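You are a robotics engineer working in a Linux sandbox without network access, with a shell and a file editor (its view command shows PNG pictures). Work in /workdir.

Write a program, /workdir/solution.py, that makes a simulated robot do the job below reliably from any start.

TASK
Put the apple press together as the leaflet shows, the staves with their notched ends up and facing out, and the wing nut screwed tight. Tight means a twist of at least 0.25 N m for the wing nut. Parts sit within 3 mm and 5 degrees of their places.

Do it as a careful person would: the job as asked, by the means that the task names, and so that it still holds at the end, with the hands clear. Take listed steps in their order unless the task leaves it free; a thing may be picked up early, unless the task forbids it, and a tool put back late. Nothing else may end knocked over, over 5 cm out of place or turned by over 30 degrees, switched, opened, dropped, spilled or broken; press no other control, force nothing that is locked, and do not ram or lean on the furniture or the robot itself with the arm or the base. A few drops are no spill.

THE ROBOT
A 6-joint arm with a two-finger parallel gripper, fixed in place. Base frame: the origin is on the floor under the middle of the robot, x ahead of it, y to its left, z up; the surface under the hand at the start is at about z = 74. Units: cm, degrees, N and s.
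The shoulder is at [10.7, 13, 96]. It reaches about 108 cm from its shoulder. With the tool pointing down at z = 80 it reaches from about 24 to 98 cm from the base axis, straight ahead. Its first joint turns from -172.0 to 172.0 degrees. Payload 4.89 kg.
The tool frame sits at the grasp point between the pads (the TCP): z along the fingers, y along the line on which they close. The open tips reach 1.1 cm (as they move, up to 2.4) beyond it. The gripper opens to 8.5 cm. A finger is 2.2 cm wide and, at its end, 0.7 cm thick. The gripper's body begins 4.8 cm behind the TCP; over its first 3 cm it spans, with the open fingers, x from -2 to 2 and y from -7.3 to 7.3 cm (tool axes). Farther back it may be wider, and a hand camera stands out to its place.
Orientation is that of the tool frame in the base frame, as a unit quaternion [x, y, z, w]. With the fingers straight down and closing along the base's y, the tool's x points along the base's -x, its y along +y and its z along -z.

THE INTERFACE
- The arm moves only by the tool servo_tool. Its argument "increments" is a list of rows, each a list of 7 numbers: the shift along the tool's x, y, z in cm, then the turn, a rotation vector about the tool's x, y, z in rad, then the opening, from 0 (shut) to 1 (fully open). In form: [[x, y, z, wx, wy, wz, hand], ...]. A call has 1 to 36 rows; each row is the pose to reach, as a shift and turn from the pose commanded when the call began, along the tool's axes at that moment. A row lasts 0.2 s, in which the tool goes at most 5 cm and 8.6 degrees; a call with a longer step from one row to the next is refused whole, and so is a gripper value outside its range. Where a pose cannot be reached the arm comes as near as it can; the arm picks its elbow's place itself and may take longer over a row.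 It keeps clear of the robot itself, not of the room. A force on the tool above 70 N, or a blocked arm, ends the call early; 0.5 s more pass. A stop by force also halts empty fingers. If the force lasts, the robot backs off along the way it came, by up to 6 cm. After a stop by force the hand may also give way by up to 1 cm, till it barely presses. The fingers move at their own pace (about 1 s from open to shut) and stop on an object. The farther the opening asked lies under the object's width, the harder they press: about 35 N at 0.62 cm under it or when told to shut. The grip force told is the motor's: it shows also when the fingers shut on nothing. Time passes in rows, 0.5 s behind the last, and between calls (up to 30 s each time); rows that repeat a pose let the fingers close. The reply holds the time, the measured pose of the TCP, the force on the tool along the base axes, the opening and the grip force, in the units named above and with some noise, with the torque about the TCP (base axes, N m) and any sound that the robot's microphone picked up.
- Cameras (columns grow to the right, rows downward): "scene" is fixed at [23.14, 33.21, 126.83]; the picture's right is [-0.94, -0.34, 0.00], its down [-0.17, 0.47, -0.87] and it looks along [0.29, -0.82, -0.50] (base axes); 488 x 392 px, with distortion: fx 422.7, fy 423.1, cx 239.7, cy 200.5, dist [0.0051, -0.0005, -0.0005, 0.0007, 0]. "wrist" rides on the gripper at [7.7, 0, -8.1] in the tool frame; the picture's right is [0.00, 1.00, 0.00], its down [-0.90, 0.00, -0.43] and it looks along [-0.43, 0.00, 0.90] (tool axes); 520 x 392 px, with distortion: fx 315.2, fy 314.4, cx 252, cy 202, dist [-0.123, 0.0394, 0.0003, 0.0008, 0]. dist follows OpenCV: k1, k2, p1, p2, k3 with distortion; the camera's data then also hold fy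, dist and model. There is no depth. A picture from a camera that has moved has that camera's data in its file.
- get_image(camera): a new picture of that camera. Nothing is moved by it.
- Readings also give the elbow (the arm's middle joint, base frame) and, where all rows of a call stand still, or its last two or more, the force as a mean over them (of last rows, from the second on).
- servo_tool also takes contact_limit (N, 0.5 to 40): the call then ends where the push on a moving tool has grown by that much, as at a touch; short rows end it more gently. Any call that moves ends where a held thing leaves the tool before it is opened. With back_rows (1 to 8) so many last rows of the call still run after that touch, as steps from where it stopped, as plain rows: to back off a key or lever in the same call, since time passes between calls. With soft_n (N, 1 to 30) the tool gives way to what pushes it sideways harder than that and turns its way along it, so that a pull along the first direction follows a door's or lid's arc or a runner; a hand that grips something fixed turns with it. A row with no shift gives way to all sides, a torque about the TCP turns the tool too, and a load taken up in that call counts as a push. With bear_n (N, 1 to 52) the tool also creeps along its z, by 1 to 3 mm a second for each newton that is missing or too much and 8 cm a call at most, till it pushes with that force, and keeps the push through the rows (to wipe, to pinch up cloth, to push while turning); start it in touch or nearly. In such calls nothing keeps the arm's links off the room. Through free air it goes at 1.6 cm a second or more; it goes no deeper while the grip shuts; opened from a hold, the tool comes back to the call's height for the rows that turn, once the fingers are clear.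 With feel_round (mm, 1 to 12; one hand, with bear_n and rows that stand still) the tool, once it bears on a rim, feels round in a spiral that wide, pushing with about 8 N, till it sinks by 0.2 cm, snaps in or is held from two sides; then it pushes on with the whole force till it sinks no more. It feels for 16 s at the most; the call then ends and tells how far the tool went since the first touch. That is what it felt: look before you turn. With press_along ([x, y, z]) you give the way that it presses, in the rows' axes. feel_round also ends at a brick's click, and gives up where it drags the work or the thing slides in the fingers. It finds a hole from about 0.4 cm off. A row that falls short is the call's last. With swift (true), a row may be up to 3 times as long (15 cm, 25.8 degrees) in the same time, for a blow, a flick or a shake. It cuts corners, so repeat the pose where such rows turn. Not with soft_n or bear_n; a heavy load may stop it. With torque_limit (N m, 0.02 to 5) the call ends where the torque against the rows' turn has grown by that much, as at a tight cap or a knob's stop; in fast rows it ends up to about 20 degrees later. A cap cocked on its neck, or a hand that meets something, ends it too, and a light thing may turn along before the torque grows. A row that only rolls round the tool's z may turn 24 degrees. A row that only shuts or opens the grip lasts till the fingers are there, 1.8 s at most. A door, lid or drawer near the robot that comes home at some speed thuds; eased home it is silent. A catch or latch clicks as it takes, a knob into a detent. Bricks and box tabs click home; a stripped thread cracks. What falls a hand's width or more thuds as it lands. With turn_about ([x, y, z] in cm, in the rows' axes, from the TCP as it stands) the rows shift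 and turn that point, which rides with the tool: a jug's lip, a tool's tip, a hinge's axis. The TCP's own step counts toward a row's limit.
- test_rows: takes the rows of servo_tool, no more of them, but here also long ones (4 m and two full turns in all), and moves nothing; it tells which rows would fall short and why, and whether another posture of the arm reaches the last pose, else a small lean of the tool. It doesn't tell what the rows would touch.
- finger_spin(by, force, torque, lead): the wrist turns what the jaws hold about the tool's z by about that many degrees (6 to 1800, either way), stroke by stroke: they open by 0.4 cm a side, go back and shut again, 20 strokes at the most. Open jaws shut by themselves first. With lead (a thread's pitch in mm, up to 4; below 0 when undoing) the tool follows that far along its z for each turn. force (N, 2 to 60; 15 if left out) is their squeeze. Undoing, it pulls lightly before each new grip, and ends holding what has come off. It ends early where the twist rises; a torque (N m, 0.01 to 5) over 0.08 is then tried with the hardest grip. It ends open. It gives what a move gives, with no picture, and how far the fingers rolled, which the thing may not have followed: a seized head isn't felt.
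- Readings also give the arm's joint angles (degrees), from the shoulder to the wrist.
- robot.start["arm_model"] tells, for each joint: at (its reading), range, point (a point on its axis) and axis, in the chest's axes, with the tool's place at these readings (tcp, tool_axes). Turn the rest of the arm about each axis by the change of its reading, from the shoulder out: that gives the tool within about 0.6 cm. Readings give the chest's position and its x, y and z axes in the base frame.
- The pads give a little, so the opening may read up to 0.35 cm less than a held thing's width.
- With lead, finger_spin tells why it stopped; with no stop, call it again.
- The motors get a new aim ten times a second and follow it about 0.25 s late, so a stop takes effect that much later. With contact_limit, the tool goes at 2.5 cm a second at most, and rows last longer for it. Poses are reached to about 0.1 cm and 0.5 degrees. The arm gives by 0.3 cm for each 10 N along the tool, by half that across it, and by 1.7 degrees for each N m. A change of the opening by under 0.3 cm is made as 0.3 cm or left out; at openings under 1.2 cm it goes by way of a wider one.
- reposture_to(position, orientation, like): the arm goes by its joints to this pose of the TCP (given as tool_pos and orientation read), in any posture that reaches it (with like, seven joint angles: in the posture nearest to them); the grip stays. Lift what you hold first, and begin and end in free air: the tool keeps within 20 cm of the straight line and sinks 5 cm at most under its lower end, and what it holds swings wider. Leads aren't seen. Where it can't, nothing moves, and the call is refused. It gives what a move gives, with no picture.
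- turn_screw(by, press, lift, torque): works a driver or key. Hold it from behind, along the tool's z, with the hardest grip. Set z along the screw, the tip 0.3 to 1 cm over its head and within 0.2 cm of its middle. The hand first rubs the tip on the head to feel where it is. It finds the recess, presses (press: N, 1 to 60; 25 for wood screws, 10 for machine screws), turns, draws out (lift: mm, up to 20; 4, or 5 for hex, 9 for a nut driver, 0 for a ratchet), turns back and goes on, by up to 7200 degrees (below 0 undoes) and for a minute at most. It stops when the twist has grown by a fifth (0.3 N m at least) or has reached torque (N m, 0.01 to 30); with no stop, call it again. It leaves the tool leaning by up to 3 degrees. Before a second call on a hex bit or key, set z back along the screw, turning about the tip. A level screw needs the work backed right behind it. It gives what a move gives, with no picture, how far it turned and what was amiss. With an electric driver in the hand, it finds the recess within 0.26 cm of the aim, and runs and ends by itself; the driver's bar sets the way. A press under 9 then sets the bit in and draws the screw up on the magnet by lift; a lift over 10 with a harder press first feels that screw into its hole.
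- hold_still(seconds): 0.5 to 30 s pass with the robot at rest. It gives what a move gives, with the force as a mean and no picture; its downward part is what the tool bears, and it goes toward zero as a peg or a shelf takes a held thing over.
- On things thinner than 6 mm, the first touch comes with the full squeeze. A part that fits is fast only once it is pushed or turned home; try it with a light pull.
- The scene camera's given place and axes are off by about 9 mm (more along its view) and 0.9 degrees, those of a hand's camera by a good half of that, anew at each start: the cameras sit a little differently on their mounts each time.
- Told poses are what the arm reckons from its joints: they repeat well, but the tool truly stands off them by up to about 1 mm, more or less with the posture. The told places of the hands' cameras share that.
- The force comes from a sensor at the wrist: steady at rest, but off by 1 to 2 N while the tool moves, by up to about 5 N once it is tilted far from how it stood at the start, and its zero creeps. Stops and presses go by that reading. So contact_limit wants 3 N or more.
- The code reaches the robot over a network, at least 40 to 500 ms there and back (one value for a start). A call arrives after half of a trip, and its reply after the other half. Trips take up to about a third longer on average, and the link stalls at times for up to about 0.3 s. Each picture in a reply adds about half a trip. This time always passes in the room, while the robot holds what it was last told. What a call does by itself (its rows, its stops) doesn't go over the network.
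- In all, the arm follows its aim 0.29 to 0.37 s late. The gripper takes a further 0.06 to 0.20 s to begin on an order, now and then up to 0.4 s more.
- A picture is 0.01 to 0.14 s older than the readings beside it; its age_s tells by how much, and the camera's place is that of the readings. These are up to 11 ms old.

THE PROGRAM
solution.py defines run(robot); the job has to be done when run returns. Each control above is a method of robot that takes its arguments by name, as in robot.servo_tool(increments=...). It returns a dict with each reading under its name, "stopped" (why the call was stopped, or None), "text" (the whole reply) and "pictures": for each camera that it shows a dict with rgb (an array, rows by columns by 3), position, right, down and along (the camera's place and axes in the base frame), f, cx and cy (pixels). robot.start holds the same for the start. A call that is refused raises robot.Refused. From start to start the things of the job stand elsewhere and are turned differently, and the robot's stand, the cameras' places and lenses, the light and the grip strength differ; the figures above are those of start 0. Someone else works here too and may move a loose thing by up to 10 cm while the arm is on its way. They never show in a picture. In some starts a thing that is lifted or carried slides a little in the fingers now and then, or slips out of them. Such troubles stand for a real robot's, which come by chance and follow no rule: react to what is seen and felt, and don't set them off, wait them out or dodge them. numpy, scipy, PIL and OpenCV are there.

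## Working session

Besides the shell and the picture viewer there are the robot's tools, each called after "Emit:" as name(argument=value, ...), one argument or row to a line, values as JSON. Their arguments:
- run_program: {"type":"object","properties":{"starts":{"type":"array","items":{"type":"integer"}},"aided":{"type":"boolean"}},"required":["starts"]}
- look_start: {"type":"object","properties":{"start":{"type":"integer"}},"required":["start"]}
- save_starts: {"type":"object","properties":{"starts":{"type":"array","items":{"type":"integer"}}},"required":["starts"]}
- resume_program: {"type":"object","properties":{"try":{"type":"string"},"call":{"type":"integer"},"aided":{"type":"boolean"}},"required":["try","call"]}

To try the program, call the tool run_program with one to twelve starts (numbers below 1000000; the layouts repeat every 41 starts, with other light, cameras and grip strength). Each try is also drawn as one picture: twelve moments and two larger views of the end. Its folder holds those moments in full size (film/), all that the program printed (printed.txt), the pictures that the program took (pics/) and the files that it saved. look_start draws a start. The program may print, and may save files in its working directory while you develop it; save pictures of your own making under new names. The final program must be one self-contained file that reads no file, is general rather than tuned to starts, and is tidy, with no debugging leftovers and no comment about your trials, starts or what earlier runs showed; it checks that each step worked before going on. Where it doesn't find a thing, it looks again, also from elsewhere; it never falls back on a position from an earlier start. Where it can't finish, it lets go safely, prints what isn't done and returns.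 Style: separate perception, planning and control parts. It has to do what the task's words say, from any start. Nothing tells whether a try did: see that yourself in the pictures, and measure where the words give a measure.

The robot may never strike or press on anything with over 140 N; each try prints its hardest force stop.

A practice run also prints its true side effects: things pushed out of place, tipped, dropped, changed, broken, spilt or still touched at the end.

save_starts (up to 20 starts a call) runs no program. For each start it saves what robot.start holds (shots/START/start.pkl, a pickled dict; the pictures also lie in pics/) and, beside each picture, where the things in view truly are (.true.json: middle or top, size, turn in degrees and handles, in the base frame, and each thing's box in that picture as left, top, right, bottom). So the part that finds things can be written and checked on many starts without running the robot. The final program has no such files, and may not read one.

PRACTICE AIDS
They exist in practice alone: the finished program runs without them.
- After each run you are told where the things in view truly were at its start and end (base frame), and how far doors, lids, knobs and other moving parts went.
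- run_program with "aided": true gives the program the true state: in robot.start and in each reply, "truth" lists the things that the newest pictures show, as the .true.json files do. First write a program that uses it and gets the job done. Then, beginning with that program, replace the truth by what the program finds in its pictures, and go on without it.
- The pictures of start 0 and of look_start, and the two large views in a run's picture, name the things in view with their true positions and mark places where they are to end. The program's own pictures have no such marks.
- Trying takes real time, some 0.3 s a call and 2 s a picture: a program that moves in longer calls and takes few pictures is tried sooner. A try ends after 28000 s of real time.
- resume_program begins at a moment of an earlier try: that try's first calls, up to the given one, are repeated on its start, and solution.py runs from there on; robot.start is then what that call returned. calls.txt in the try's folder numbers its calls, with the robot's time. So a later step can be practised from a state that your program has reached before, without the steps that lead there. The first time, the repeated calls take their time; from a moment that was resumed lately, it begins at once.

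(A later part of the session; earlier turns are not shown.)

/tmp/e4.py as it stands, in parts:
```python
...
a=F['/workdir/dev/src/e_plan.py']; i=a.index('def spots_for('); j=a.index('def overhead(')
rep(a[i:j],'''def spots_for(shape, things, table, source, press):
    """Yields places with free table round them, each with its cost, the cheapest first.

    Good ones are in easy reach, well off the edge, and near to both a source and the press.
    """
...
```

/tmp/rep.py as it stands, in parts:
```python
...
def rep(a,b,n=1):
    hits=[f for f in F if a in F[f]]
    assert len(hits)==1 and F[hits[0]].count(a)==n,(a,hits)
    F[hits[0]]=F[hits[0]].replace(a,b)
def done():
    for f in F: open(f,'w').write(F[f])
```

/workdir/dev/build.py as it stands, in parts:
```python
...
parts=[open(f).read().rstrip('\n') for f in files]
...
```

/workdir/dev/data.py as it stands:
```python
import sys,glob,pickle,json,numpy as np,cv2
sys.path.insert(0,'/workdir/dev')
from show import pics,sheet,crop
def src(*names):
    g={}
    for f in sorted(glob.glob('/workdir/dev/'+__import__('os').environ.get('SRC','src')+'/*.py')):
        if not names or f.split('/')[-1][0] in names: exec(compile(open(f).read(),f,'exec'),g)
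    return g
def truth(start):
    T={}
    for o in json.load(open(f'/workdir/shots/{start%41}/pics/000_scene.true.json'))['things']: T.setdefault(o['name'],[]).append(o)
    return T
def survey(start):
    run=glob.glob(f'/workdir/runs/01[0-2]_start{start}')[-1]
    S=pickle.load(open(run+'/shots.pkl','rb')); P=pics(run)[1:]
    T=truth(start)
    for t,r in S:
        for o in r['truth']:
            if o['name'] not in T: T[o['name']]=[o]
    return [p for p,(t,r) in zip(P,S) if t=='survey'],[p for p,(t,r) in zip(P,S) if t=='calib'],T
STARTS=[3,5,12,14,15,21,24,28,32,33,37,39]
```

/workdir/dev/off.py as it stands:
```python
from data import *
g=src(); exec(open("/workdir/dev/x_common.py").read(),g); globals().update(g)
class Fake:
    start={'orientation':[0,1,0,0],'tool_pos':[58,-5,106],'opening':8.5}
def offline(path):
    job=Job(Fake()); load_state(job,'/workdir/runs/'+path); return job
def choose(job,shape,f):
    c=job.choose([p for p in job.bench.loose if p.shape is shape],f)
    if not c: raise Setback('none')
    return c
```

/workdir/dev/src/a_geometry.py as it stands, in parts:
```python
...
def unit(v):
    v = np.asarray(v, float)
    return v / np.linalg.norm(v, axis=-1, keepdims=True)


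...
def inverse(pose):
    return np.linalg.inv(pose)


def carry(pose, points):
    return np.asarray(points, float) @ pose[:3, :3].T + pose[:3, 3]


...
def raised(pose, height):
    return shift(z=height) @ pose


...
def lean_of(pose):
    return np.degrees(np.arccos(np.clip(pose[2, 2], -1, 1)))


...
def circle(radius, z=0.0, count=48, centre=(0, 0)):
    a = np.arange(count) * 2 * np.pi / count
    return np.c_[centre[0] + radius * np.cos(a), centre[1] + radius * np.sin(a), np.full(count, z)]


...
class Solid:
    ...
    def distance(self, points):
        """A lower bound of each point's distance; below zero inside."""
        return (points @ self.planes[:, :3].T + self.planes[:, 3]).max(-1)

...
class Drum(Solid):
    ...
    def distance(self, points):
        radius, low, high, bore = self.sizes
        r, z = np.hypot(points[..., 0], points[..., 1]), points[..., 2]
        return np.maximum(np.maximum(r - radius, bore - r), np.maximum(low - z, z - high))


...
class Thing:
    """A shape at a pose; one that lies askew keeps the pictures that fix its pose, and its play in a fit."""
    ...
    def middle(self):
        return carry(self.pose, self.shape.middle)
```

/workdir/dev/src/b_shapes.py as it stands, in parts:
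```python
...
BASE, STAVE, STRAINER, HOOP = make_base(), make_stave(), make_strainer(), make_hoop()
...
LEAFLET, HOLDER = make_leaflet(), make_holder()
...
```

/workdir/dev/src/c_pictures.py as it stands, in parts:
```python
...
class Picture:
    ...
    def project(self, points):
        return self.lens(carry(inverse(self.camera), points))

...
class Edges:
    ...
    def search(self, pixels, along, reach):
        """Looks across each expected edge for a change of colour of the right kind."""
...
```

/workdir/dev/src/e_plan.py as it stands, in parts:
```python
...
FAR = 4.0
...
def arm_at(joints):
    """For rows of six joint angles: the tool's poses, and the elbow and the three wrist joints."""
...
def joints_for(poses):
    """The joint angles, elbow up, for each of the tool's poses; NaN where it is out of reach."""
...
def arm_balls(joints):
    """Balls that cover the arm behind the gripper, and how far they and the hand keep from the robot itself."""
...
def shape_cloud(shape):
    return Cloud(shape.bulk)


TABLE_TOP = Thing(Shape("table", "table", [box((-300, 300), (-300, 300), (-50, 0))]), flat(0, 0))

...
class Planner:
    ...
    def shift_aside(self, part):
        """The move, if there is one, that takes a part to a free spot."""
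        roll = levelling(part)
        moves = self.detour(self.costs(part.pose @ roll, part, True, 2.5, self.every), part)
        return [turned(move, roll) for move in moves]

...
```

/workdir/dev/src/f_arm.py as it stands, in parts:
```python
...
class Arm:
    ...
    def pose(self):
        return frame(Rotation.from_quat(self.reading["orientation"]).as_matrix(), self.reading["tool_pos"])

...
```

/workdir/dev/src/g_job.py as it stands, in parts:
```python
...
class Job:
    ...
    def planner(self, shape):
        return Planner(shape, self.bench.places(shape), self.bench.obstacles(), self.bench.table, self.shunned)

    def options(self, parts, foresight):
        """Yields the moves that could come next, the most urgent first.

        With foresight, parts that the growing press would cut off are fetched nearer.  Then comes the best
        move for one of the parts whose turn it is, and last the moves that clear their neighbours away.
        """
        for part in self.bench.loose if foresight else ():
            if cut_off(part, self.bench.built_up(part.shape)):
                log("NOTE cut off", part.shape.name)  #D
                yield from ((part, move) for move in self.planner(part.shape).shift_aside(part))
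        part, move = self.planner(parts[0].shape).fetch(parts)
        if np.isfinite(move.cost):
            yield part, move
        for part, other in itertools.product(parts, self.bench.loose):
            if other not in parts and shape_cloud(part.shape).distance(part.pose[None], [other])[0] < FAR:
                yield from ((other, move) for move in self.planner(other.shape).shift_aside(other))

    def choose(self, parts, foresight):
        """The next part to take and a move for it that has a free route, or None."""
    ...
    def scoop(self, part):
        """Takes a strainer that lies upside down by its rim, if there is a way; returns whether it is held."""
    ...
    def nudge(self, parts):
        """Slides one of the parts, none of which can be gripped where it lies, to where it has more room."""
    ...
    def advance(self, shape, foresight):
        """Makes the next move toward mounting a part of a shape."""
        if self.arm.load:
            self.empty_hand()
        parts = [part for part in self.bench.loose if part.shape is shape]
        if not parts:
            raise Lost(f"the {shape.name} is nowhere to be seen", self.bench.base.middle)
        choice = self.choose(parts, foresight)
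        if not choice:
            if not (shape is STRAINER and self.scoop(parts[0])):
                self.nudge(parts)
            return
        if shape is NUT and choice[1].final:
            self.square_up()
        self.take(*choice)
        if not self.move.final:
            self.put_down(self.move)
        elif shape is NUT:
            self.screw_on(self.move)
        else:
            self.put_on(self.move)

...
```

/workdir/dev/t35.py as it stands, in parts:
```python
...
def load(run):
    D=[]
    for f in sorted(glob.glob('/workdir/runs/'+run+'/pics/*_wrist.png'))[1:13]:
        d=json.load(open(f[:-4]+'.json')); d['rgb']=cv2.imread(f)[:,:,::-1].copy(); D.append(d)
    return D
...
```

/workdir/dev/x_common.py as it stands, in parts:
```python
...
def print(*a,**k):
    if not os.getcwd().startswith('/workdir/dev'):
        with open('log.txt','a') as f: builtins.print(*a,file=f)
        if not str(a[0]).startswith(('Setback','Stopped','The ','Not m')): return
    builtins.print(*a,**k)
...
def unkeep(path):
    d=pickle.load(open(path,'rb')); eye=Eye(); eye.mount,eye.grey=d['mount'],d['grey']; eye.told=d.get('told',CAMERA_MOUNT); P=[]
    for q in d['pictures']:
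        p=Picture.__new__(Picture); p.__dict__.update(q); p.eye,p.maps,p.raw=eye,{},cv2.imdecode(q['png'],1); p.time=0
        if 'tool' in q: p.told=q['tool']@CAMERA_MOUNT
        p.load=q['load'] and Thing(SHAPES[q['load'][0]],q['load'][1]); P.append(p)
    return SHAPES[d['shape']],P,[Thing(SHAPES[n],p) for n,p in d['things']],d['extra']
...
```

```bash
cd /workdir; grep -v "support" runs/067_start12/log.txt | cut -c1-170 | head -70; ls runs/067_start12 | tr '\n' ' ' | cut -c1-700; cat /tmp/old.log
```

```text
resumed /workdir/runs/066_start12/state_37.pkl
STATE 37 t 91.2
strainer [ 59.74 -24.92  75.15] cost 2.0 True lean 38
  confirm 0.01 [ 0.1  -0.04 -0.    0.   -0.   12.91]
Setback: the strainer is not where it was
   at [ 54.57 -28.39  84.27] t 100.3  [-0.5, -0.5, -0.4] 4.8 
  hunt strainer 1.09 [ 68.34 -47.65  75.15] down [ 0.  0. -1.]  0.98 0.44 0.12
  hunt strainer 1.07 [ 68.38 -47.68  75.15] down [-0. -0. -1.]  0.97 0.39 0.12
  found strainer off 99.00
NOTE cut off strainer
hoop [ 68.02 -55.58  74.86] cost 5.6 False lean 12
  confirm 0.67 [-0.1  -0.08  0.   -0.   -0.    0.15]
  confirm 0.70 [ 0.03 -0.01 -0.   -0.   -0.    0.08]
   shut t 175.6  [-1.4, 0.7, 1.9] 1.41 
  held 0.94 0.31 0.79 [ 0.  0.  0.  0. -0.  0.]
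   down [-0.02  0.04  0.04 -0.01  0.31 -0.18] t 187.6 STOP [-0.2, -0.1, 0.1] 1.41 
NOTE cut off strainer
hoop [ 85.   -42.    74.86] cost 3.0 False lean 12
  confirm 0.68 [-0.05 -0.06 -0.    0.   -0.   -0.04]
  confirm 0.75 [-0.02  0.02  0.    0.   -0.   -0.14]
   shut t 206.4  [0.6, 0.5, 0.8] 1.41 
  held 0.94 0.56 0.78 [-0.  0. -0.  0.  0.  0.]
   down [ 0.03 -0.01 -0.    0.09  0.12  0.26] t 218.2 STOP [1.4, -0.8, 0.7] 1.41 
hoop [ 85.   -42.    74.86] cost 3.0 False lean 12
  confirm 0.72 [-0.03  0.02 -0.   -0.   -0.   -0.04]
  confirm 0.75 [-0.   -0.01 -0.   -0.   -0.    0.09]
   shut t 233.9  [-0.1, 0.0, 0.3] 1.41 
  held 0.94 0.57 0.79 [ 0.  0. -0.  0.  0.  0.]
   down [ 0.03  0.01  0.02 -0.03  0.02 -0.09] t 245.5 STOP [0.5, 0.2, -0.1] 1.41 
hoop [ 85.   -42.    74.86] cost 3.0 False lean 12
  confirm 0.70 [-0.07 -0.04 -0.    0.   -0.   -0.42]
  confirm 0.75 [ 0.02  0.03 -0.   -0.   -0.01  0.16]
   shut t 261.6  [0.5, -0.1, -0.5] 1.41 
  held 0.94 0.89 0.78 [ 0.  0.  0.  0. -0.  0.]
   down [-0.04  0.04  0.08  0.06  0.46  0.04] t 270.6 STOP [-0.4, -0.1, 0.8] 1.41 
hoop [ 85.   -42.    74.86] cost 3.0 False lean 12
  confirm 0.70 [ 0.   -0.02 -0.   -0.   -0.   -0.08]
  confirm 0.75 [ 0.01 -0.02 -0.   -0.   -0.    0.06]
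   shut t 286.7  [-0.6, 0.6, 0.1] 1.41 
  held 0.94 0.57 0.79 [0. 0. 0. 0. 0. 0.]
   down [ 0.01  0.04 -0.01  0.08  0.12  0.03] t 298.2 STOP [0.1, 0.2, 0.4] 1.41 
hoop [ 85.   -42.    74.86] cost 3.0 False lean 12
  confirm 0.68 [-0.   -0.    0.   -0.   -0.    0.15]
  confirm 0.77 [-0.   -0.03 -0.   -0.   -0.   -0.19]
   shut t 314.2  [0.1, -0.5, 0.4] 1.41 
  held 0.94 0.56 0.78 [ 0.  0.  0.  0. -0.  0.]
   down [ 0.01 -0.02 -0.01  0.09 -0.02  0.01] t 325.1 STOP [-0.4, 0.5, 0.9] 1.41 
hoop [ 85.   -42.    74.86] cost 3.0 False lean 12
  confirm 0.67 [-0.01  0.02 -0.   -0.   -0.   -0.16]
  confirm 0.75 [ 0.01  0.01 -0.    0.   -0.    0.1 ]
   shut t 340.6  [-0.5, 0.4, 1.0] 1.41 
  held 0.92 0.85 0.77 [ 0.  0.  0.  0. -0.  0.]
   down [ 0.02  0.01  0.03 -0.12  0.19  0.06] t 352.0 STOP [-0.3, -0.2, 0.0] 1.41 
hoop [ 85.   -42.    74.86] cost 3.0 False lean 12
  confirm 0.68 [-0.05 -0.04 -0.   -0.   -0.   -0.3 ]
  confirm 0.76 [ 0.01 -0.01 -0.   -0.   -0.    0.06]
   shut t 367.8  [-0.4, 0.1, 0.3] 1.41 
  held 0.95 0.57 0.79 [ 0.  0. -0.  0.  0.  0.]
   down [ 0.08  0.02  0.05 -0.07  0.12  0.05] t 379.4 STOP [0.4, 0.2, 0.4] 1.41 
hoop [ 85.   -42.    74.86] cost 3.0 False lean 12
  confirm 0.69 [-0.07 -0.04 -0.   -0.   -0.    0.17]
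  confirm 0.75 [ 0.01  0.01  0.   -0.   -0.   -0.12]
   shut t 395.2  [0.3, -0.4, 0.7] 1.41 
  held 0.94 0.57 0.80 [ 0.  0.  0.  0. -0.  0.]
   down [ 0.   -0.03  0.01 -0.05  0.12  0.05] t 404.2 STOP [0.0, 0.4, 0.3] 1.41 
hoop [ 85.   -42.    74.86] cost 3.0 False lean 12
  confirm 0.69 [ 0.01  0.04  0.   -0.   -0.   -0.04]
  confirm 0.76 [ 0.01  0.   -0.   -0.   -0.01  0.  ]
   shut t 420.3  [0.3, -0.6, 0.5] 1.41 
  held 0.94 0.58 0.79 [0. 0. 0. 0. 0. 0.]
0099_lost.jpg 0181_held.jpg 0209_held.jpg 0236_held.jpg 0264_held.jpg 0289_held.jpg 0316_held.jpg 0343_held.jpg 0370_held.jpg 0397_held.jpg 0423_held.jpg 0447_held.jpg 0471_held.jpg 0498_held.jpg 0525_held.jpg 0552_held.jpg 0579_held.jpg 0606_held.jpg 0633_held.jpg 0661_held.jpg calls.txt film film.png held_0181_3.pkl held_0209_4.pkl held_0236_5.pkl held_0264_6.pkl held_0289_7.pkl held_0316_8.pkl held_0343_9.pkl held_0370_10.pkl held_0397_11.pkl held_0423_12.pkl held_0447_13.pkl held_0471_14.pkl held_0498_15.pkl held_0525_16.pkl held_0552_17.pkl held_0579_18.pkl held_0606_19.pkl held_0633_20.pkl held_0661_21.pkl hunt_0123_1.pkl hunt_0146_2.pkl log.txt pics printed.txt solution.py state_37.pk
```

```bash
cd /workdir/dev; python3 - <<'E'
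exec(open('/tmp/rep.py').read())
rep('''            if other not in parts and shape_cloud(part.shape).distance(part.pose[None], [other])[0] < FAR:
                yield from ((other, move) for move in self.planner(other.shape).shift_aside(other))
''','''            needed = room_between(part, other) + 1
            for move in self.planner(other.shape).shift_aside(other) if other not in parts and needed < FAR else ():
                if room_between(part, Thing(other.shape, move.target)) > needed:
                    yield other, move
''')
rep('''TABLE_TOP = Thing(''','''def room_between(part, other):
    return shape_cloud(part.shape).distance(part.pose[None], [other])[0]


TABLE_TOP = Thing(''')
rep('''        choice = self.choose(parts, foresight)
        if not choice:
            if not (shape is STRAINER and self.scoop(parts[0])):
                self.nudge(parts)
            return
''','''        if shape is STRAINER and lean_of(parts[0].pose) > 160 and self.scoop(parts[0]):
            return
        choice = self.choose(parts, foresight)
        if not choice:
            self.nudge(parts)
            return
''')
done()
E
grep -n "def lean_of" -A3 src/a_geometry.py; ./go.sh 066_start12/state_37.pkl "{'*':0,'until':1}"
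```

```text
85:def lean_of(pose):
86-    return np.degrees(np.arccos(np.clip(pose[2, 2], -1, 1)))
87-
88-
    if rng.random()<RATE.get(a.load.shape.name,RATE['*']): FUSE[:]=int(rng.integ
RATE={'*':0,'until':1}
```

Emit:
resume_program(
  try="066_start12",
  call=49,
  aided=false,
)

```text
start 12: the program ran to its end; ended at 277 s after 100 calls; force stops 0; side effects: none; picture: runs/068_start12/film.png
truly, at the start (base frame, cm): press base middle [79.6, -18.5, 84.0], turned -19.0 degrees; oak stave middle [74.5, 17.9, 79.5], turned 132.0 degrees; oak stave middle [68.9, 0.6, 79.5], turned -45.0 degrees; oak stave middle [57.1, -12.9, 79.5], turned 0.0 degrees; oak stave middle [93.5, 11.0, 79.5], turned 18.0 degrees; oak stave middle [58.3, 18.3, 79.5], turned 118.0 degrees; oak stave middle [83.0, 20.9, 79.5], turned 15.0 degrees; oak stave middle [73.4, 5.8, 79.5], turned -146.0 degrees; oak stave middle [56.6, 8.6, 79.5], turned -9.0 degrees; steel strainer middle [59.8, -24.9, 75.2], turned -86.0 degrees; iron hoop middle [68.1, -55.6, 74.9], turned -33.0 degrees; beech follower middle [100.8, -50.9, 78.6], turned -148.0 degrees; pressing block middle [59.0, -5.9, 75.2], turned 9.0 degrees; brass collar middle [66.9, 8.3, 74.6], turned 5.0 degrees; wing nut middle [71.5, 28.8, 75.2], turned -52.0 degrees; stave holder middle [81.0, 7.0, 75.3], turned -90.0 degrees
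truly, at the end (base frame, cm): press base middle [79.6, -18.5, 84.0], turned -19.0 degrees; oak stave middle [74.5, 17.9, 79.5], turned 132.0 degrees; oak stave middle [68.9, 0.6, 79.5], turned -45.0 degrees; oak stave middle [57.1, -12.9, 79.5], turned 0.0 degrees; oak stave middle [93.5, 11.0, 79.5], turned 18.0 degrees; oak stave middle [58.3, 18.3, 79.5], turned 118.0 degrees; oak stave middle [83.0, 20.9, 79.5], turned 15.0 degrees; oak stave middle [73.4, 5.8, 79.5], turned -146.0 degrees; oak stave middle [56.6, 8.6, 79.5], turned -9.0 degrees; steel strainer middle [80.1, -17.5, 78.2], turned 176.0 degrees; iron hoop middle [68.2, -56.2, 74.9], turned -32.0 degrees; beech follower middle [100.8, -50.9, 78.6], turned -148.0 degrees; pressing block middle [59.0, -5.9, 75.2], turned 9.0 degrees; brass collar middle [66.9, 8.3, 74.6], turned 5.0 degrees; wing nut middle [71.5, 28.8, 75.2], turned -52.0 degrees
Setback: the strainer is not where it was
Not mounted: stave, stave, stave, stave, stave, stave, stave, stave, hoop, follower, block, collar, wing nut.
```

```bash
cd /workdir; grep -v "support" runs/068_start12/log.txt | cut -c1-150 | sed -n 7,32p; python3 - <<'E'
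import cv2,glob,numpy as np
f=sorted(glob.glob('/workdir/runs/068_start12/*_held.jpg')+glob.glob('/workdir/runs/068_start12/*_left.jpg'))
cv2.imwrite('/workdir/v/a.png',np.hstack([cv2.resize(cv2.imread(x),None,fx=.45,fy=.45,interpolation=cv2.INTER_AREA) for x in f[:3]]))
E
cat /tmp/old.log
```

```text
  hunt strainer 1.08 [ 68.34 -47.66  75.15] down [ 0.  0. -1.]  0.97 0.46 0.12
  hunt strainer 1.05 [ 68.38 -47.69  75.15] down [ 0. -0. -1.]  0.96 0.39 0.12
  found strainer off 99.00
NOTE scoop [[  0.47  -0.73  -0.48]
 [ 66.55 -44.85  78.95]]
  confirm 1.00 [-0.01  0.    0.    0.    0.   -0.01]
  confirm 1.00 [-0.01  0.   -0.    0.   -0.    0.01]
   shut t 165.2  [-0.6, -1.4, 6.3] 0.64 
  held 0.00 -0.05 -0.15 [ 0.  0.  0.  0.  0. -0.]
   down [ 0.22  0.2  -0.16  0.22 -0.13  0.23] t 201.1 STOP [-1.4, 0.1, 1.6] 0.4 
  hunt strainer 1.17 [ 74.98 -38.1   75.15] down [-0. -0.  1.]  1.00 0.47 0.11
  found strainer off 99.00
strainer [ 74.98 -38.1   75.15] cost 2.0 True lean 38
  confirm 1.00 [-0.08  0.01 -0.    0.    0.    0.02]
  confirm 1.00 [-0.    0.   -0.    0.    0.02  0.  ]
   shut t 243.6  [-1.8, -0.4, 2.2] 2.37 
  held 0.97 0.11 0.82 [ 0. -0.  0. -0.  0.  0.]
  base [-0.07  0.09  0.26]
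   down [-0.05 -0.06 16.13  0.05  0.06  0.04] t 255.1  [-0.7, 0.7, 1.0] 2.37 
   down [ 0.02 -0.07  0.61  0.05  0.06  0.04] t 262.8  [-1.4, 1.2, 0.3] 2.37 
   down [ 0.02 -0.06 -0.02 -0.05  0.02  0.06] t 264.6 STOP [-1.0, 0.7, 2.7] 2.37 
   seat 0 short -0.02 err [-0.06 -0.02]
STATE 130 t 267.5
Not mounted: stave, stave, stave, stave, stave, stave, stave, stave, hoop, follower, block, collar, wing nut.
```

View /workdir/v/a.png

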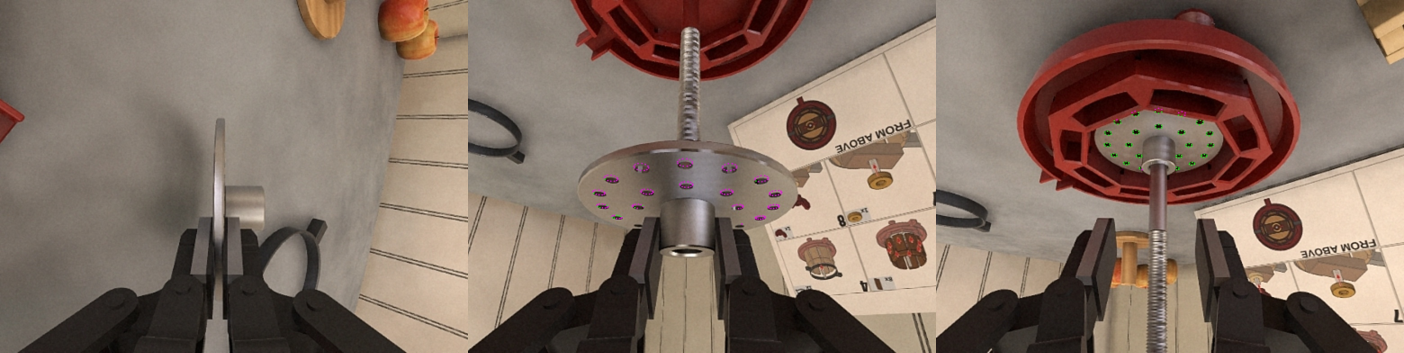

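```bash
cd /workdir; grep -v support runs/066_start26/log.txt | grep -B9 -A9 "fell short\|found no way" | cut -c1-220 | head -70; cat dev/src/f_arm.py; python3 -c "
import pickle;print(len(pickle.load(open('/tmp/old_0.pkl','rb'))))"
```

```text
  confirm 1.00 [-0.   -0.    0.    0.04 -0.02  0.02]
   shut t 795.1  [-0.2, 1.3, 0.3] 3.8 
  held 0.67 0.44 0.76 [ 0.05 -0.02  0.12 -0.04  0.21 -0.02]
   down [ 0.13  0.27  2.17  0.97 -0.2  -0.07] t 813.0 stopped in row 11: the arm was blocked (forearm on something outside); the commanded pose is now the measured one [0.4, 2.1, -1.3] 3.8 
   down [ 0.19  0.34  1.07  1.22 -0.41 -0.18] t 814.6  [0.5, 2.5, -1.0] 3.8 
   down [ 0.38  0.85  1.34  2.25 -0.83 -0.12] t 816.7 stopped in row 7: the arm was blocked (forearm on something outside); the commanded pose is now the measured one [0.3, 2.1, -1.2] 3.8 
   down [ 0.38  0.91  1.48  2.87 -0.94 -0.17] t 817.9  [0.3, 1.9, -1.6] 3.8 
   down [ 0.56  1.27  1.69  3.52 -1.17  0.  ] t 819.1 stopped in row 2: the arm was blocked (forearm on something outside); the commanded pose is now the measured one [-0.1, 2.7, -1.3] 3.8 
   down [ 0.68  1.64  1.97  4.4  -1.48 -0.15] t 820.8 stopped in row 3: the arm was blocked (forearm on something outside); the commanded pose is now the measured one [0.3, 2.6, -1.2] 3.8 
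Setback: the arm fell short of its way
   at [ 84.91 -18.23  84.09] t 825.3  [0.5, 2.5, -1.1] 4.99 
  hunt stave 1.18 [ 85.4  -18.98  74.7 ] down [ 1.  0. -0.]  0.94 0.94 0.07
  hunt stave 1.19 [ 85.41 -18.95  74.7 ] down [ 1.  0. -0.]  0.95 0.96 0.07
  found stave off 99.00
stave [ 85.41 -18.95  74.7 ] cost 5.0 False lean 45
  confirm 1.00 [ 0.01 -0.   -0.   -0.   -0.    0.02]
  confirm 1.00 [-0.    0.01 -0.   -0.   -0.    0.01]
   shut t 905.6  [0.4, 2.4, -0.2] 3.8 
Setback: the stave slipped out of the fingers
--
  held 0.00 -0.05 -0.12 [ 0.  0. -0.  0. -0. -0.]
   down [-1.35 -0.12 -0.66  0.86  1.64 -1.51] t 1232.0 STOP [-0.5, 1.2, 1.3] 2.91 
   down [-1.36 -0.13 -0.63  0.79  1.64 -1.52] t 1233.4 STOP [-0.6, 2.3, 0.3] 2.91 
   down [-1.36 -0.1  -0.64  0.91  1.65 -1.66] t 1234.8 STOP [-1.2, 1.9, 0.2] 2.91 
   down [-1.36 -0.11 -0.64  0.89  1.72 -1.58] t 1236.2 STOP [-0.4, 2.3, -0.1] 2.91 
  hunt follower 1.18 [ 84.5  -18.1   77.15] down [-0.92  0.   -0.39]  0.96 0.90 0.35
  hunt follower 1.11 [ 84.52 -18.09  77.15] down [-0.92  0.   -0.39]  0.89 0.89 0.35
  found follower off 99.00
follower [ 84.52 -18.09  77.15] cost 4.1 True lean 61
Setback: found no way to the follower
   at [ 74.82 -15.83  91.84] t 1292.4  [-0.3, 1.1, -0.2] 8.53 
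follower [ 84.52 -18.09  77.15] cost 8.1 True lean 61
Setback: found no way to the follower
   at [ 74.82 -15.83  91.84] t 1292.4  [-0.3, 1.1, -0.2] 8.53 
follower [ 84.52 -18.09  77.15] cost 9.2 False lean 48
  confirm 1.00 [ 0.   -0.    0.   -0.   -0.   -0.05]
  confirm 1.00 [ 0.   -0.    0.   -0.   -0.   -0.06]
   shut t 1324.9  [0.2, 2.5, -0.4] 2.91 
  held 0.22 0.55 0.85 [ 0.64  0.    0.03 -0.   -5.8   0.01]
   down [ 0.03 -0.06  0.17  0.1  -0.11 -0.03] t 1350.9 STOP [0.0, 2.6, 0.4] 2.91 
follower [ 85.   -18.    78.55] cost 1.2 True lean 28
  confirm 0.94 [-0.09 -0.01  0.   -0.    0.    1.87]
# =============================================================================
# Control: moving the arm and working the gripper
# =============================================================================


class Setback(Exception):
    """A step did not come off and may be tried again; where is the point about which to look first."""

    def __init__(self, reason, where=None):
        super().__init__(reason)
        self.where = where


class Lost(Setback):
    """The part whose turn it is has not been seen anywhere."""


class Arm:
    """The robot's arm.

    All rows count from the pose last commanded, which is not told; aim is the estimate of it.
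    After a touch it is known only roughly, and each move through free air then improves it.
    """

    def __init__(self, robot):
        self.robot, self.reading, self.eye = robot, robot.start, Eye()
        self.aim, self.jaws, self.samples, self.load = self.pose, WIDEST, 1, None

    @property
    def pose(self):
        return frame(Rotation.from_quat(self.reading["orientation"]).as_matrix(), self.reading["tool_pos"])

    @property
    def opening(self):
        return self.reading["opening"]

    def rows(self, poses):
        """The poses as rows of the servo; turns run on smoothly past half a circle."""
        rows, last = [], np.zeros(3)
        for pose in poses:
            twist = to_twist(inverse(self.aim) @ pose)
            other_way = twist[3:] * (1 - 2 * np.pi / max(np.linalg.norm(twist[3:]), 1e-9))
            last = min(twist[3:], other_way, key=lambda turning: np.linalg.norm(turning - last))
            rows.append([*map(float, twist[:3]), *map(float, last), self.jaws / WIDEST])
        return rows

    def follow(self, poses, **options):
        """Goes through the poses; returns why it was stopped, if it was."""
        for first in range(0, len(poses), 20):
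            batch = poses[first:first + 20]
            try:
                self.reading = self.robot.servo_tool(increments=self.rows(batch), **options)
            except self.robot.Refused as refusal:
                raise Setback(f"a move was refused: {refusal}") from refusal
            stopped, self.aim = self.reading["stopped"], batch[-1]
            if stopped or "bear_n" in options or "soft_n" in options:
                self.aim, self.samples = self.pose, 0
            self.mind_load()
            if stopped:
                return stopped
        return None

    def mind_load(self):
        if self.load and self.opening < 0.4 * self.load.width:
            load, self.load = self.load, None
            raise Setback(f"the {load.shape.name} slipped out of the fingers", carry(self.pose, load.middle))

    def fly(self, poses):
        """Goes through the poses in free air."""
        stopped = self.follow(poses)
        if stopped or gap(self.pose, poses[-1])[0] > 1.5:
            self.aim, self.samples = self.pose, 0
            self.rest()
            raise Setback(stopped or "the arm fell short of its way", self.pose[:3, 3])
        self.samples = min(self.samples + 1, 6)
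        self.aim = between(self.aim, self.pose, 1 / self.samples)

    def can_follow(self, poses):
        picked = np.unique(np.linspace(0, len(poses) - 1, 30).astype(int))
        try:
            return "would fall short" not in self.robot.test_rows(increments=self.rows(poses[picked]))
        except self.robot.Refused:
            return False

    def glide(self, pose, spacing=2.0):
        self.fly(straight(self.aim, pose, spacing))

    def feel_toward(self, pose, spacing, limit, **options):
        """Moves toward a pose until the push has grown by the limit; returns whether it was stopped."""
        return bool(self.follow(straight(self.aim, pose, spacing), contact_limit=limit, **options))

    def line_up(self, pose, point):
        """Goes to a pose, with a point that rides on the tool exactly over its place."""
        self.glide(pose, 0.5)
        for _ in range(3):
            error = carry(self.pose, point) - carry(pose, point)
            if np.hypot(*error[:2]) < 0.04:
                break
            self.aim = shift(*error) @ pose
            self.follow([pose])

    def roll(self, degrees, **options):
        """Turns about the tool's own axis."""
        angles = np.linspace(0, degrees, int(abs(degrees) / 20) + 2)[1:]
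        return self.follow([self.aim @ turn("z", angle) for angle in angles], **options)

    def set_jaws(self, opening):
        self.jaws = float(np.clip(opening, 0, WIDEST))
        return self.follow([self.aim] * 2)

    def rest(self):
        self.reading = self.robot.hold_still(seconds=1.0)
        self.mind_load()

    def picture(self):
        Picture.time = self.reading["t"]  #D
        data = self.robot.get_image(camera="wrist")["pictures"]["wrist"]
        return Picture(data, self.eye, self.pose, self.opening, self.load)
344
```

```bash
cd /workdir/dev; grep -v support ../runs/066_start26/log.txt | grep -B14 "t 813.0" | cut -c1-140 | head -12; ls ../runs/066_start26/ | grep "08[0-2]"; cat > t55.py <<'E'
from off import *
R='/workdir/runs/066_start26/'
f=sorted(glob.glob(R+'held_080*.pkl')+glob.glob(R+'held_081*.pkl'))[0]; shape,P,things,hold=unkeep(f)
st=sorted(glob.glob(R+'state_*.pkl'),key=lambda f:int(f.split('_')[-1][:-4]))
b=offline(st[3][len('/workdir/runs/'):]).bench
T=P[0].tool; print(T[:3,3],T[:3,2])
for dz in (0,-1,-2):
    q=joints_for(raised(T,dz)[None]); balls,radii,least=arm_balls(q); print(q)
    for t in [TABLE_TOP,*things,*b.clutter]:
        d=t.shape.distance(carry(inverse(t.pose),balls[0]))-radii
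        if d.min()<8: print('  ',getattr(t.shape,'name','clutter'),d.min().round(2),d.argmin(),balls[0][d.argmin()])
print(arm_at(q)[1]); print([(t.shape.name,t.middle) for t in things if t.shape in (BASE,LEAFLET)])
cv2.imwrite('/workdir/v/a.png',np.hstack([cv2.imread(R+'pics/000_scene.png'),P[0].raw[:,:,::-1]]))
E
python3 t55.py; ls ../runs/066_start26/film
```

```text
  confirm 1.00 [ 0.04  0.01 -0.02 -0.13 -0.13  0.08]
  confirm 1.00 [ 0.    0.   -0.01 -0.21 -0.25  0.03]
   shut t 705.1  [0.2, 1.0, -0.1] 3.8 
SABOTAGE stave [ 76.49 -13.24  81.6 ]
Setback: the stave slipped out of the fingers
   at [ 76.49 -13.24  81.6 ] t 709.1 SABOTAGE [0.0, 1.0, -0.7] 0.0 
  hunt stave 1.13 [ 78.91 -15.69  75.5 ] down [-0.95  0.2  -0.24] free 0.94 0.95 0.01
  hunt stave 1.14 [ 78.92 -15.68  75.56] down [-0.95  0.2  -0.23] free 0.95 0.96 0.09
  found stave off 99.00
stave [ 78.92 -15.68  75.56] cost 9.3 False lean 36
  confirm 1.00 [ 0.01  0.   -0.01  0.04 -0.05  0.04]
  confirm 1.00 [-0.   -0.    0.    0.04 -0.02  0.02]
0804_held.jpg
1081_base.jpg
1081_held.jpg
held_0804_17.pkl
held_1081_24.pkl
[ 84.7  -21.89  83.33] [ 0.16 -0.93 -0.34]
[[ -9.88  66.8   69.19 179.62 152.39  42.72]]
   table 5.54 16 [ 71.33 -11.38  84.54]
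   block 3.2 17 [ 70.99 -13.35  84.54]
   wing nut 7.91 19 [72.75 -3.24 84.54]
   stave holder 3.04 20 [73.63  1.81 84.54]
[[ -9.88  67.84  68.74 180.22 152.39  42.72]]
   table 4.54 16 [ 71.33 -11.38  83.54]
   block 2.26 16 [ 71.33 -11.38  83.54]
   wing nut 7.91 19 [72.75 -3.24 83.54]
   stave holder 2.04 20 [73.63  1.81 83.54]
[[ -9.88  68.9   68.27 180.8  152.39  42.72]]
   table 3.54 16 [ 71.33 -11.38  82.54]
   block 2.26 16 [ 71.33 -11.38  82.54]
   wing nut 7.91 19 [72.75 -3.24 82.54]
   stave holder 1.04 20 [73.63  1.81 82.54]
(array([[ 45.06,  -6.8 , 111.3 ]]), array([[ 71.33, -11.38,  82.54]]), array([[73.63,  1.81, 82.54]]), array([[80.76,  0.57, 89.44]]))
[('base', array([ 65.36, -40.1 ,  83.95])), ('leaflet', array([101.24, -33.57,  87.65]))]
00_0s.png
01_77s.png
02_121s.png
03_205s.png
04_338s.png
05_465s.png
06_722s.png
07_946s.png
08_1174s.png
09_1446s.png
10_1689s.png
11_1982s.png
```

View /workdir/v/a.png

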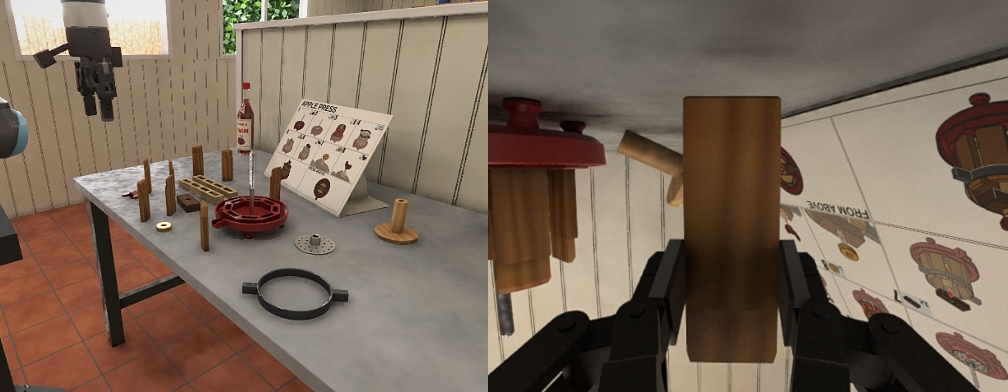

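```bash
cd /workdir/dev; cat >> t55.py <<'E'
fs=sorted(glob.glob(R+'hunt_*.pkl'),key=lambda f:int(f.split('_')[-1][:-4]))
ims=[]
for f in [f for f in fs if 700<int(f.split('_')[-2])<860][1:3]:
    sh,PP,th,pt=unkeep(f); print(f,[(t.shape.name,t.middle) for t in th if t.shape is STAVE and t.middle[2]<82])
    for p in PP[:3]:
        im=p.raw[:,:,::-1].copy()
        for c in (np.array([71.33,-11.38,74]),np.array([73.63,1.81,74]),np.array([60,-9.4,74])):
            cv2.circle(im,tuple(int(v) for v in p.project(c[None])[0]),4,(0,255,0),-1)
        ims.append(im)
cv2.imwrite('/workdir/v/a.png',np.vstack([np.hstack(ims[:3]),np.hstack(ims[3:6])]))
E
python3 t55.py | tail -2
```

```text
/workdir/runs/066_start26/hunt_0763_16.pkl []
/workdir/runs/066_start26/hunt_0847_18.pkl []
```

View /workdir/v/a.png

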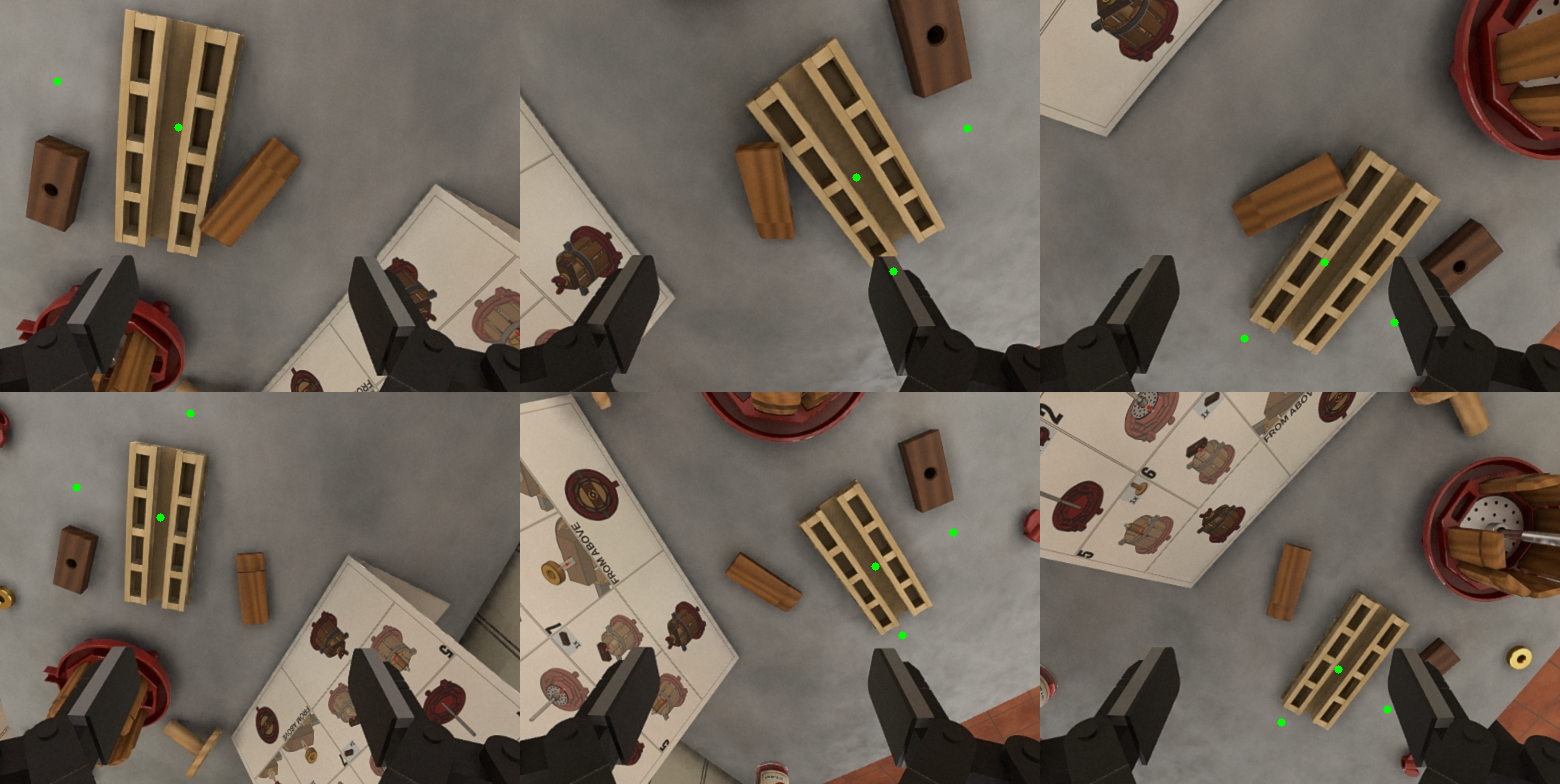

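```bash
cd /workdir/runs; grep -h -o "blocked ([^)]*)" */log.txt */printed.txt 2>/dev/null | sort | uniq -c; grep -l "blocked" */log.txt */printed.txt | cut -d/ -f1 | sort -u | tr '\n' ' '; cat /tmp/old.log; cd ../dev; cat t25.py; python3 - <<'E'
import cv2,numpy as np,glob
fs=sorted(glob.glob('/workdir/runs/066_start26/film/*.png'))
print(cv2.imread(fs[6]).shape)
E
```

```text
     12 blocked (forearm on something outside)
052_start80 052_start84 066_start26 """planner sim from the first state of each run: t25.py [noise] [layouts]"""
import sys,time,glob,re,io,contextlib
exec(open('off.py').read())
def first_states():
    S={}
    for d in sorted(glob.glob('/workdir/runs/0[2-9]*_start*')):
        if int(d.split('/')[-1][:3])<23: continue
        st=sorted(glob.glob(d+'/state_*.pkl'),key=lambda f:int(re.findall(r'\d+',f)[-1]))
        if st and not pickle.load(open(st[0],'rb'))['mounted']: S.setdefault(int(d.split('start')[1])%41,st[0][len('/workdir/runs/'):])
    return S
def sim(arg):
    s,path,noise,seed=arg
    job=offline(path); b=job.bench; out=[]; t0=time.time(); rng=np.random.default_rng([s,seed])
    for shape in STEPS:
        job.shunned=[]; moved=False
        for attempt in range(5):
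            try:
                with contextlib.redirect_stdout(io.StringIO()) as f: part,move=choose(job,shape,attempt<3)
            except Setback: out.append('INF(%s %s)'%(shape.name,[p.middle[:2].round() for p in b.loose if p.shape is shape])); break
            if noise and not moved and rng.random()<0.3:
                moved=True
                for _ in range(30):
                    a=rng.random()*6.28; P=shift(*noise*np.array([np.cos(a),np.sin(a),0]))@spun(part.pose,part.shape,rng.normal()*20)
                    if shape_cloud(part.shape).distance(P[None],b.obstacles(part))[0]>1.5 and b.table.distance(P[:3,3])<-part.shape.radius: part.pose=P; out.append('~'); break
                continue
            out.append('%s%s%.0f'%('CUT' if 'cut off' in f.getvalue() else '','' if move.final else 'H'+part.shape.name[:2],move.cost))
            part.pose=move.target
            if move.final: b.loose.remove(part); b.mounted.append(part); break
        else: out.append('LOOP'); break
        if out[-1].startswith('INF'): break
    print(s,' '.join(out),'%.0fs'%(time.time()-t0),flush=True)
if __name__=='__main__':
    from multiprocessing import Pool
    S=first_states(); L=[int(a) for a in sys.argv[3:]] or sorted(S)
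    Pool(2).map(sim,[(s,S[s],float(sys.argv[1]),int(sys.argv[2])) for s in L],1)
(400, 640, 3)
```

```bash
cd /workdir/runs; for d in 052_start80 052_start84; do grep -v support $d/log.txt | grep -B5 -A1 "blocked" | cut -c1-110 | head -14; done; cd ../dev; cat > t56.py <<'E'
from off import *
import re
for R in ('052_start80','052_start84','066_start26'):
    D='/workdir/runs/'+R+'/'; L=[l for l in open(D+'log.txt') if 'blocked' in l and 'down' in l]; last=None
    for l in L:
        t=float(re.search(r' t ([\d.]+)',l)[1]); f=[f for f in sorted(glob.glob(D+'held_*.pkl')) if int(f.split('_')[-2])<=t][-1]
        if f==last: continue
        last=f; shape,P,things,hold=unkeep(f); T=P[0].tool
        q=joints_for(raised(T,-1.5)[None]); balls,radii,least=arm_balls(q); el,first=arm_at(q)[1][:2]
        print(R,l[:60].strip(),q,first,unit(first-el))
        for th in [TABLE_TOP,*things]:
            d=th.shape.distance(carry(inverse(th.pose),balls[0]))
            if d[8:17].min()<11: print('   ',th.shape.name,d[8:17].min().round(2),8+d[8:17].argmin(),'wrist',d[17:24].min().round(2))
E
python3 t56.py; python3 -c "
import pickle;print(len(pickle.load(open('/tmp/old_0.pkl','rb'))))"; cat /tmp/old.log
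```

```text
stave [ 29.9  -52.81  74.7 ] cost 6.9 False lean 22
  confirm 1.00 [ 0.   -0.01 -0.   -0.    0.   -0.02]
  confirm 1.00 [-0.   -0.02 -0.    0.   -0.   -0.02]
   shut t 569.5  [-0.3, 0.7, 0.6] 3.8 
  held 0.67 0.70 0.54 [ 0.    0.   -0.06  0.   -0.    0.  ]
   down [ 0.09  0.01  1.61  0.37 -0.13 -0.07] t 585.5 stopped in row 8: the arm was blocked (forearm on someth
   down [ 0.12  0.04  0.62  0.29 -0.27 -0.06] t 587.0  [0.2, 1.1, 0.0] 3.8 
   down [ 0.18  0.09  1.81  0.78 -0.44  0.03] t 589.3 stopped in row 5: the arm was blocked (forearm on someth
   down [ 0.17  0.11  0.72  0.79 -0.56 -0.08] t 590.8  [0.1, 1.7, -0.1] 3.8 
   down [ 0.21  0.16  0.84  1.15 -0.76 -0.08] t 592.3 stopped in row 4: the arm was blocked (forearm on someth
   down [ 0.28  0.23  1.04  1.59 -1.13 -0.14] t 593.7 stopped in row 4: the arm was blocked (forearm on someth
stave [ 25.  -57.   79.5] cost 1.7 True lean 24
wing nut [65.07  0.41 75.2 ] cost 7.8 False lean 29
  confirm 1.00 [0.01 0.01 0.03 1.35 0.11 0.19]
  confirm 1.00 [-0.   -0.    0.01  0.33  0.47  0.12]
   shut t 1026.3  [0.7, -0.5, -0.6] 5.55 
  held 0.50 0.42 0.34 [ 0.  0.  0.  0. -0. -0.]
   down [-0.07  0.25  1.46  0.47  0.45 -0.3 ] t 1046.5 stopped in row 11: the arm was blocked (forearm on some
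   down [-0.09  0.24  0.61  0.47  0.45 -0.3 ] t 1047.9  [0.0, -1.9, 0.1] 5.49 
   down [-0.13  0.31  0.62  1.16  0.93 -0.21] t 1050.0 stopped in row 7: the arm was blocked (forearm on somet
   down [-0.28  0.57  0.88  1.76  1.33 -0.18] t 1051.7 stopped in row 5: the arm was blocked (forearm on somet
   down [-0.34  0.68  1.13  2.39  1.56 -0.11] t 1053.4 stopped in row 5: the arm was blocked (forearm on somet
wing nut [70.   42.   75.69] cost 0.0 True lean 0
052_start80 down [ 0.09  0.01  1.61  0.37 -0.13 -0.07] t 585.5 stoppe [[ -65.29   55.76  117.48  227.53  139.08 -151.57]] [[ 22.62 -36.11  80.96]] [[ 0.05 -0.11 -0.99]]
    table 6.96 16 wrist 6.96
052_start84 down [-0.07  0.25  1.46  0.47  0.45 -0.3 ] t 1046.5 stopp [[  35.09   61.25   92.75  204.8   128.   -153.14]] [[50.56 31.3  81.19]] [[ 0.36  0.25 -0.9 ]]
    table 7.19 16 wrist 7.19
    stave holder 8.71 16 wrist 6.74
066_start26 down [ 0.13  0.27  2.17  0.97 -0.2  -0.07] t 813.0 stoppe [[ -9.88  68.37  68.51 180.51 152.39  42.72]] [[ 71.33 -11.38  83.04]] [[ 0.67 -0.12 -0.73]]
    table 9.04 16 wrist 9.04
    block 7.26 16 wrist 7.34
    stave holder 6.54 16 wrist 6.54
356
```

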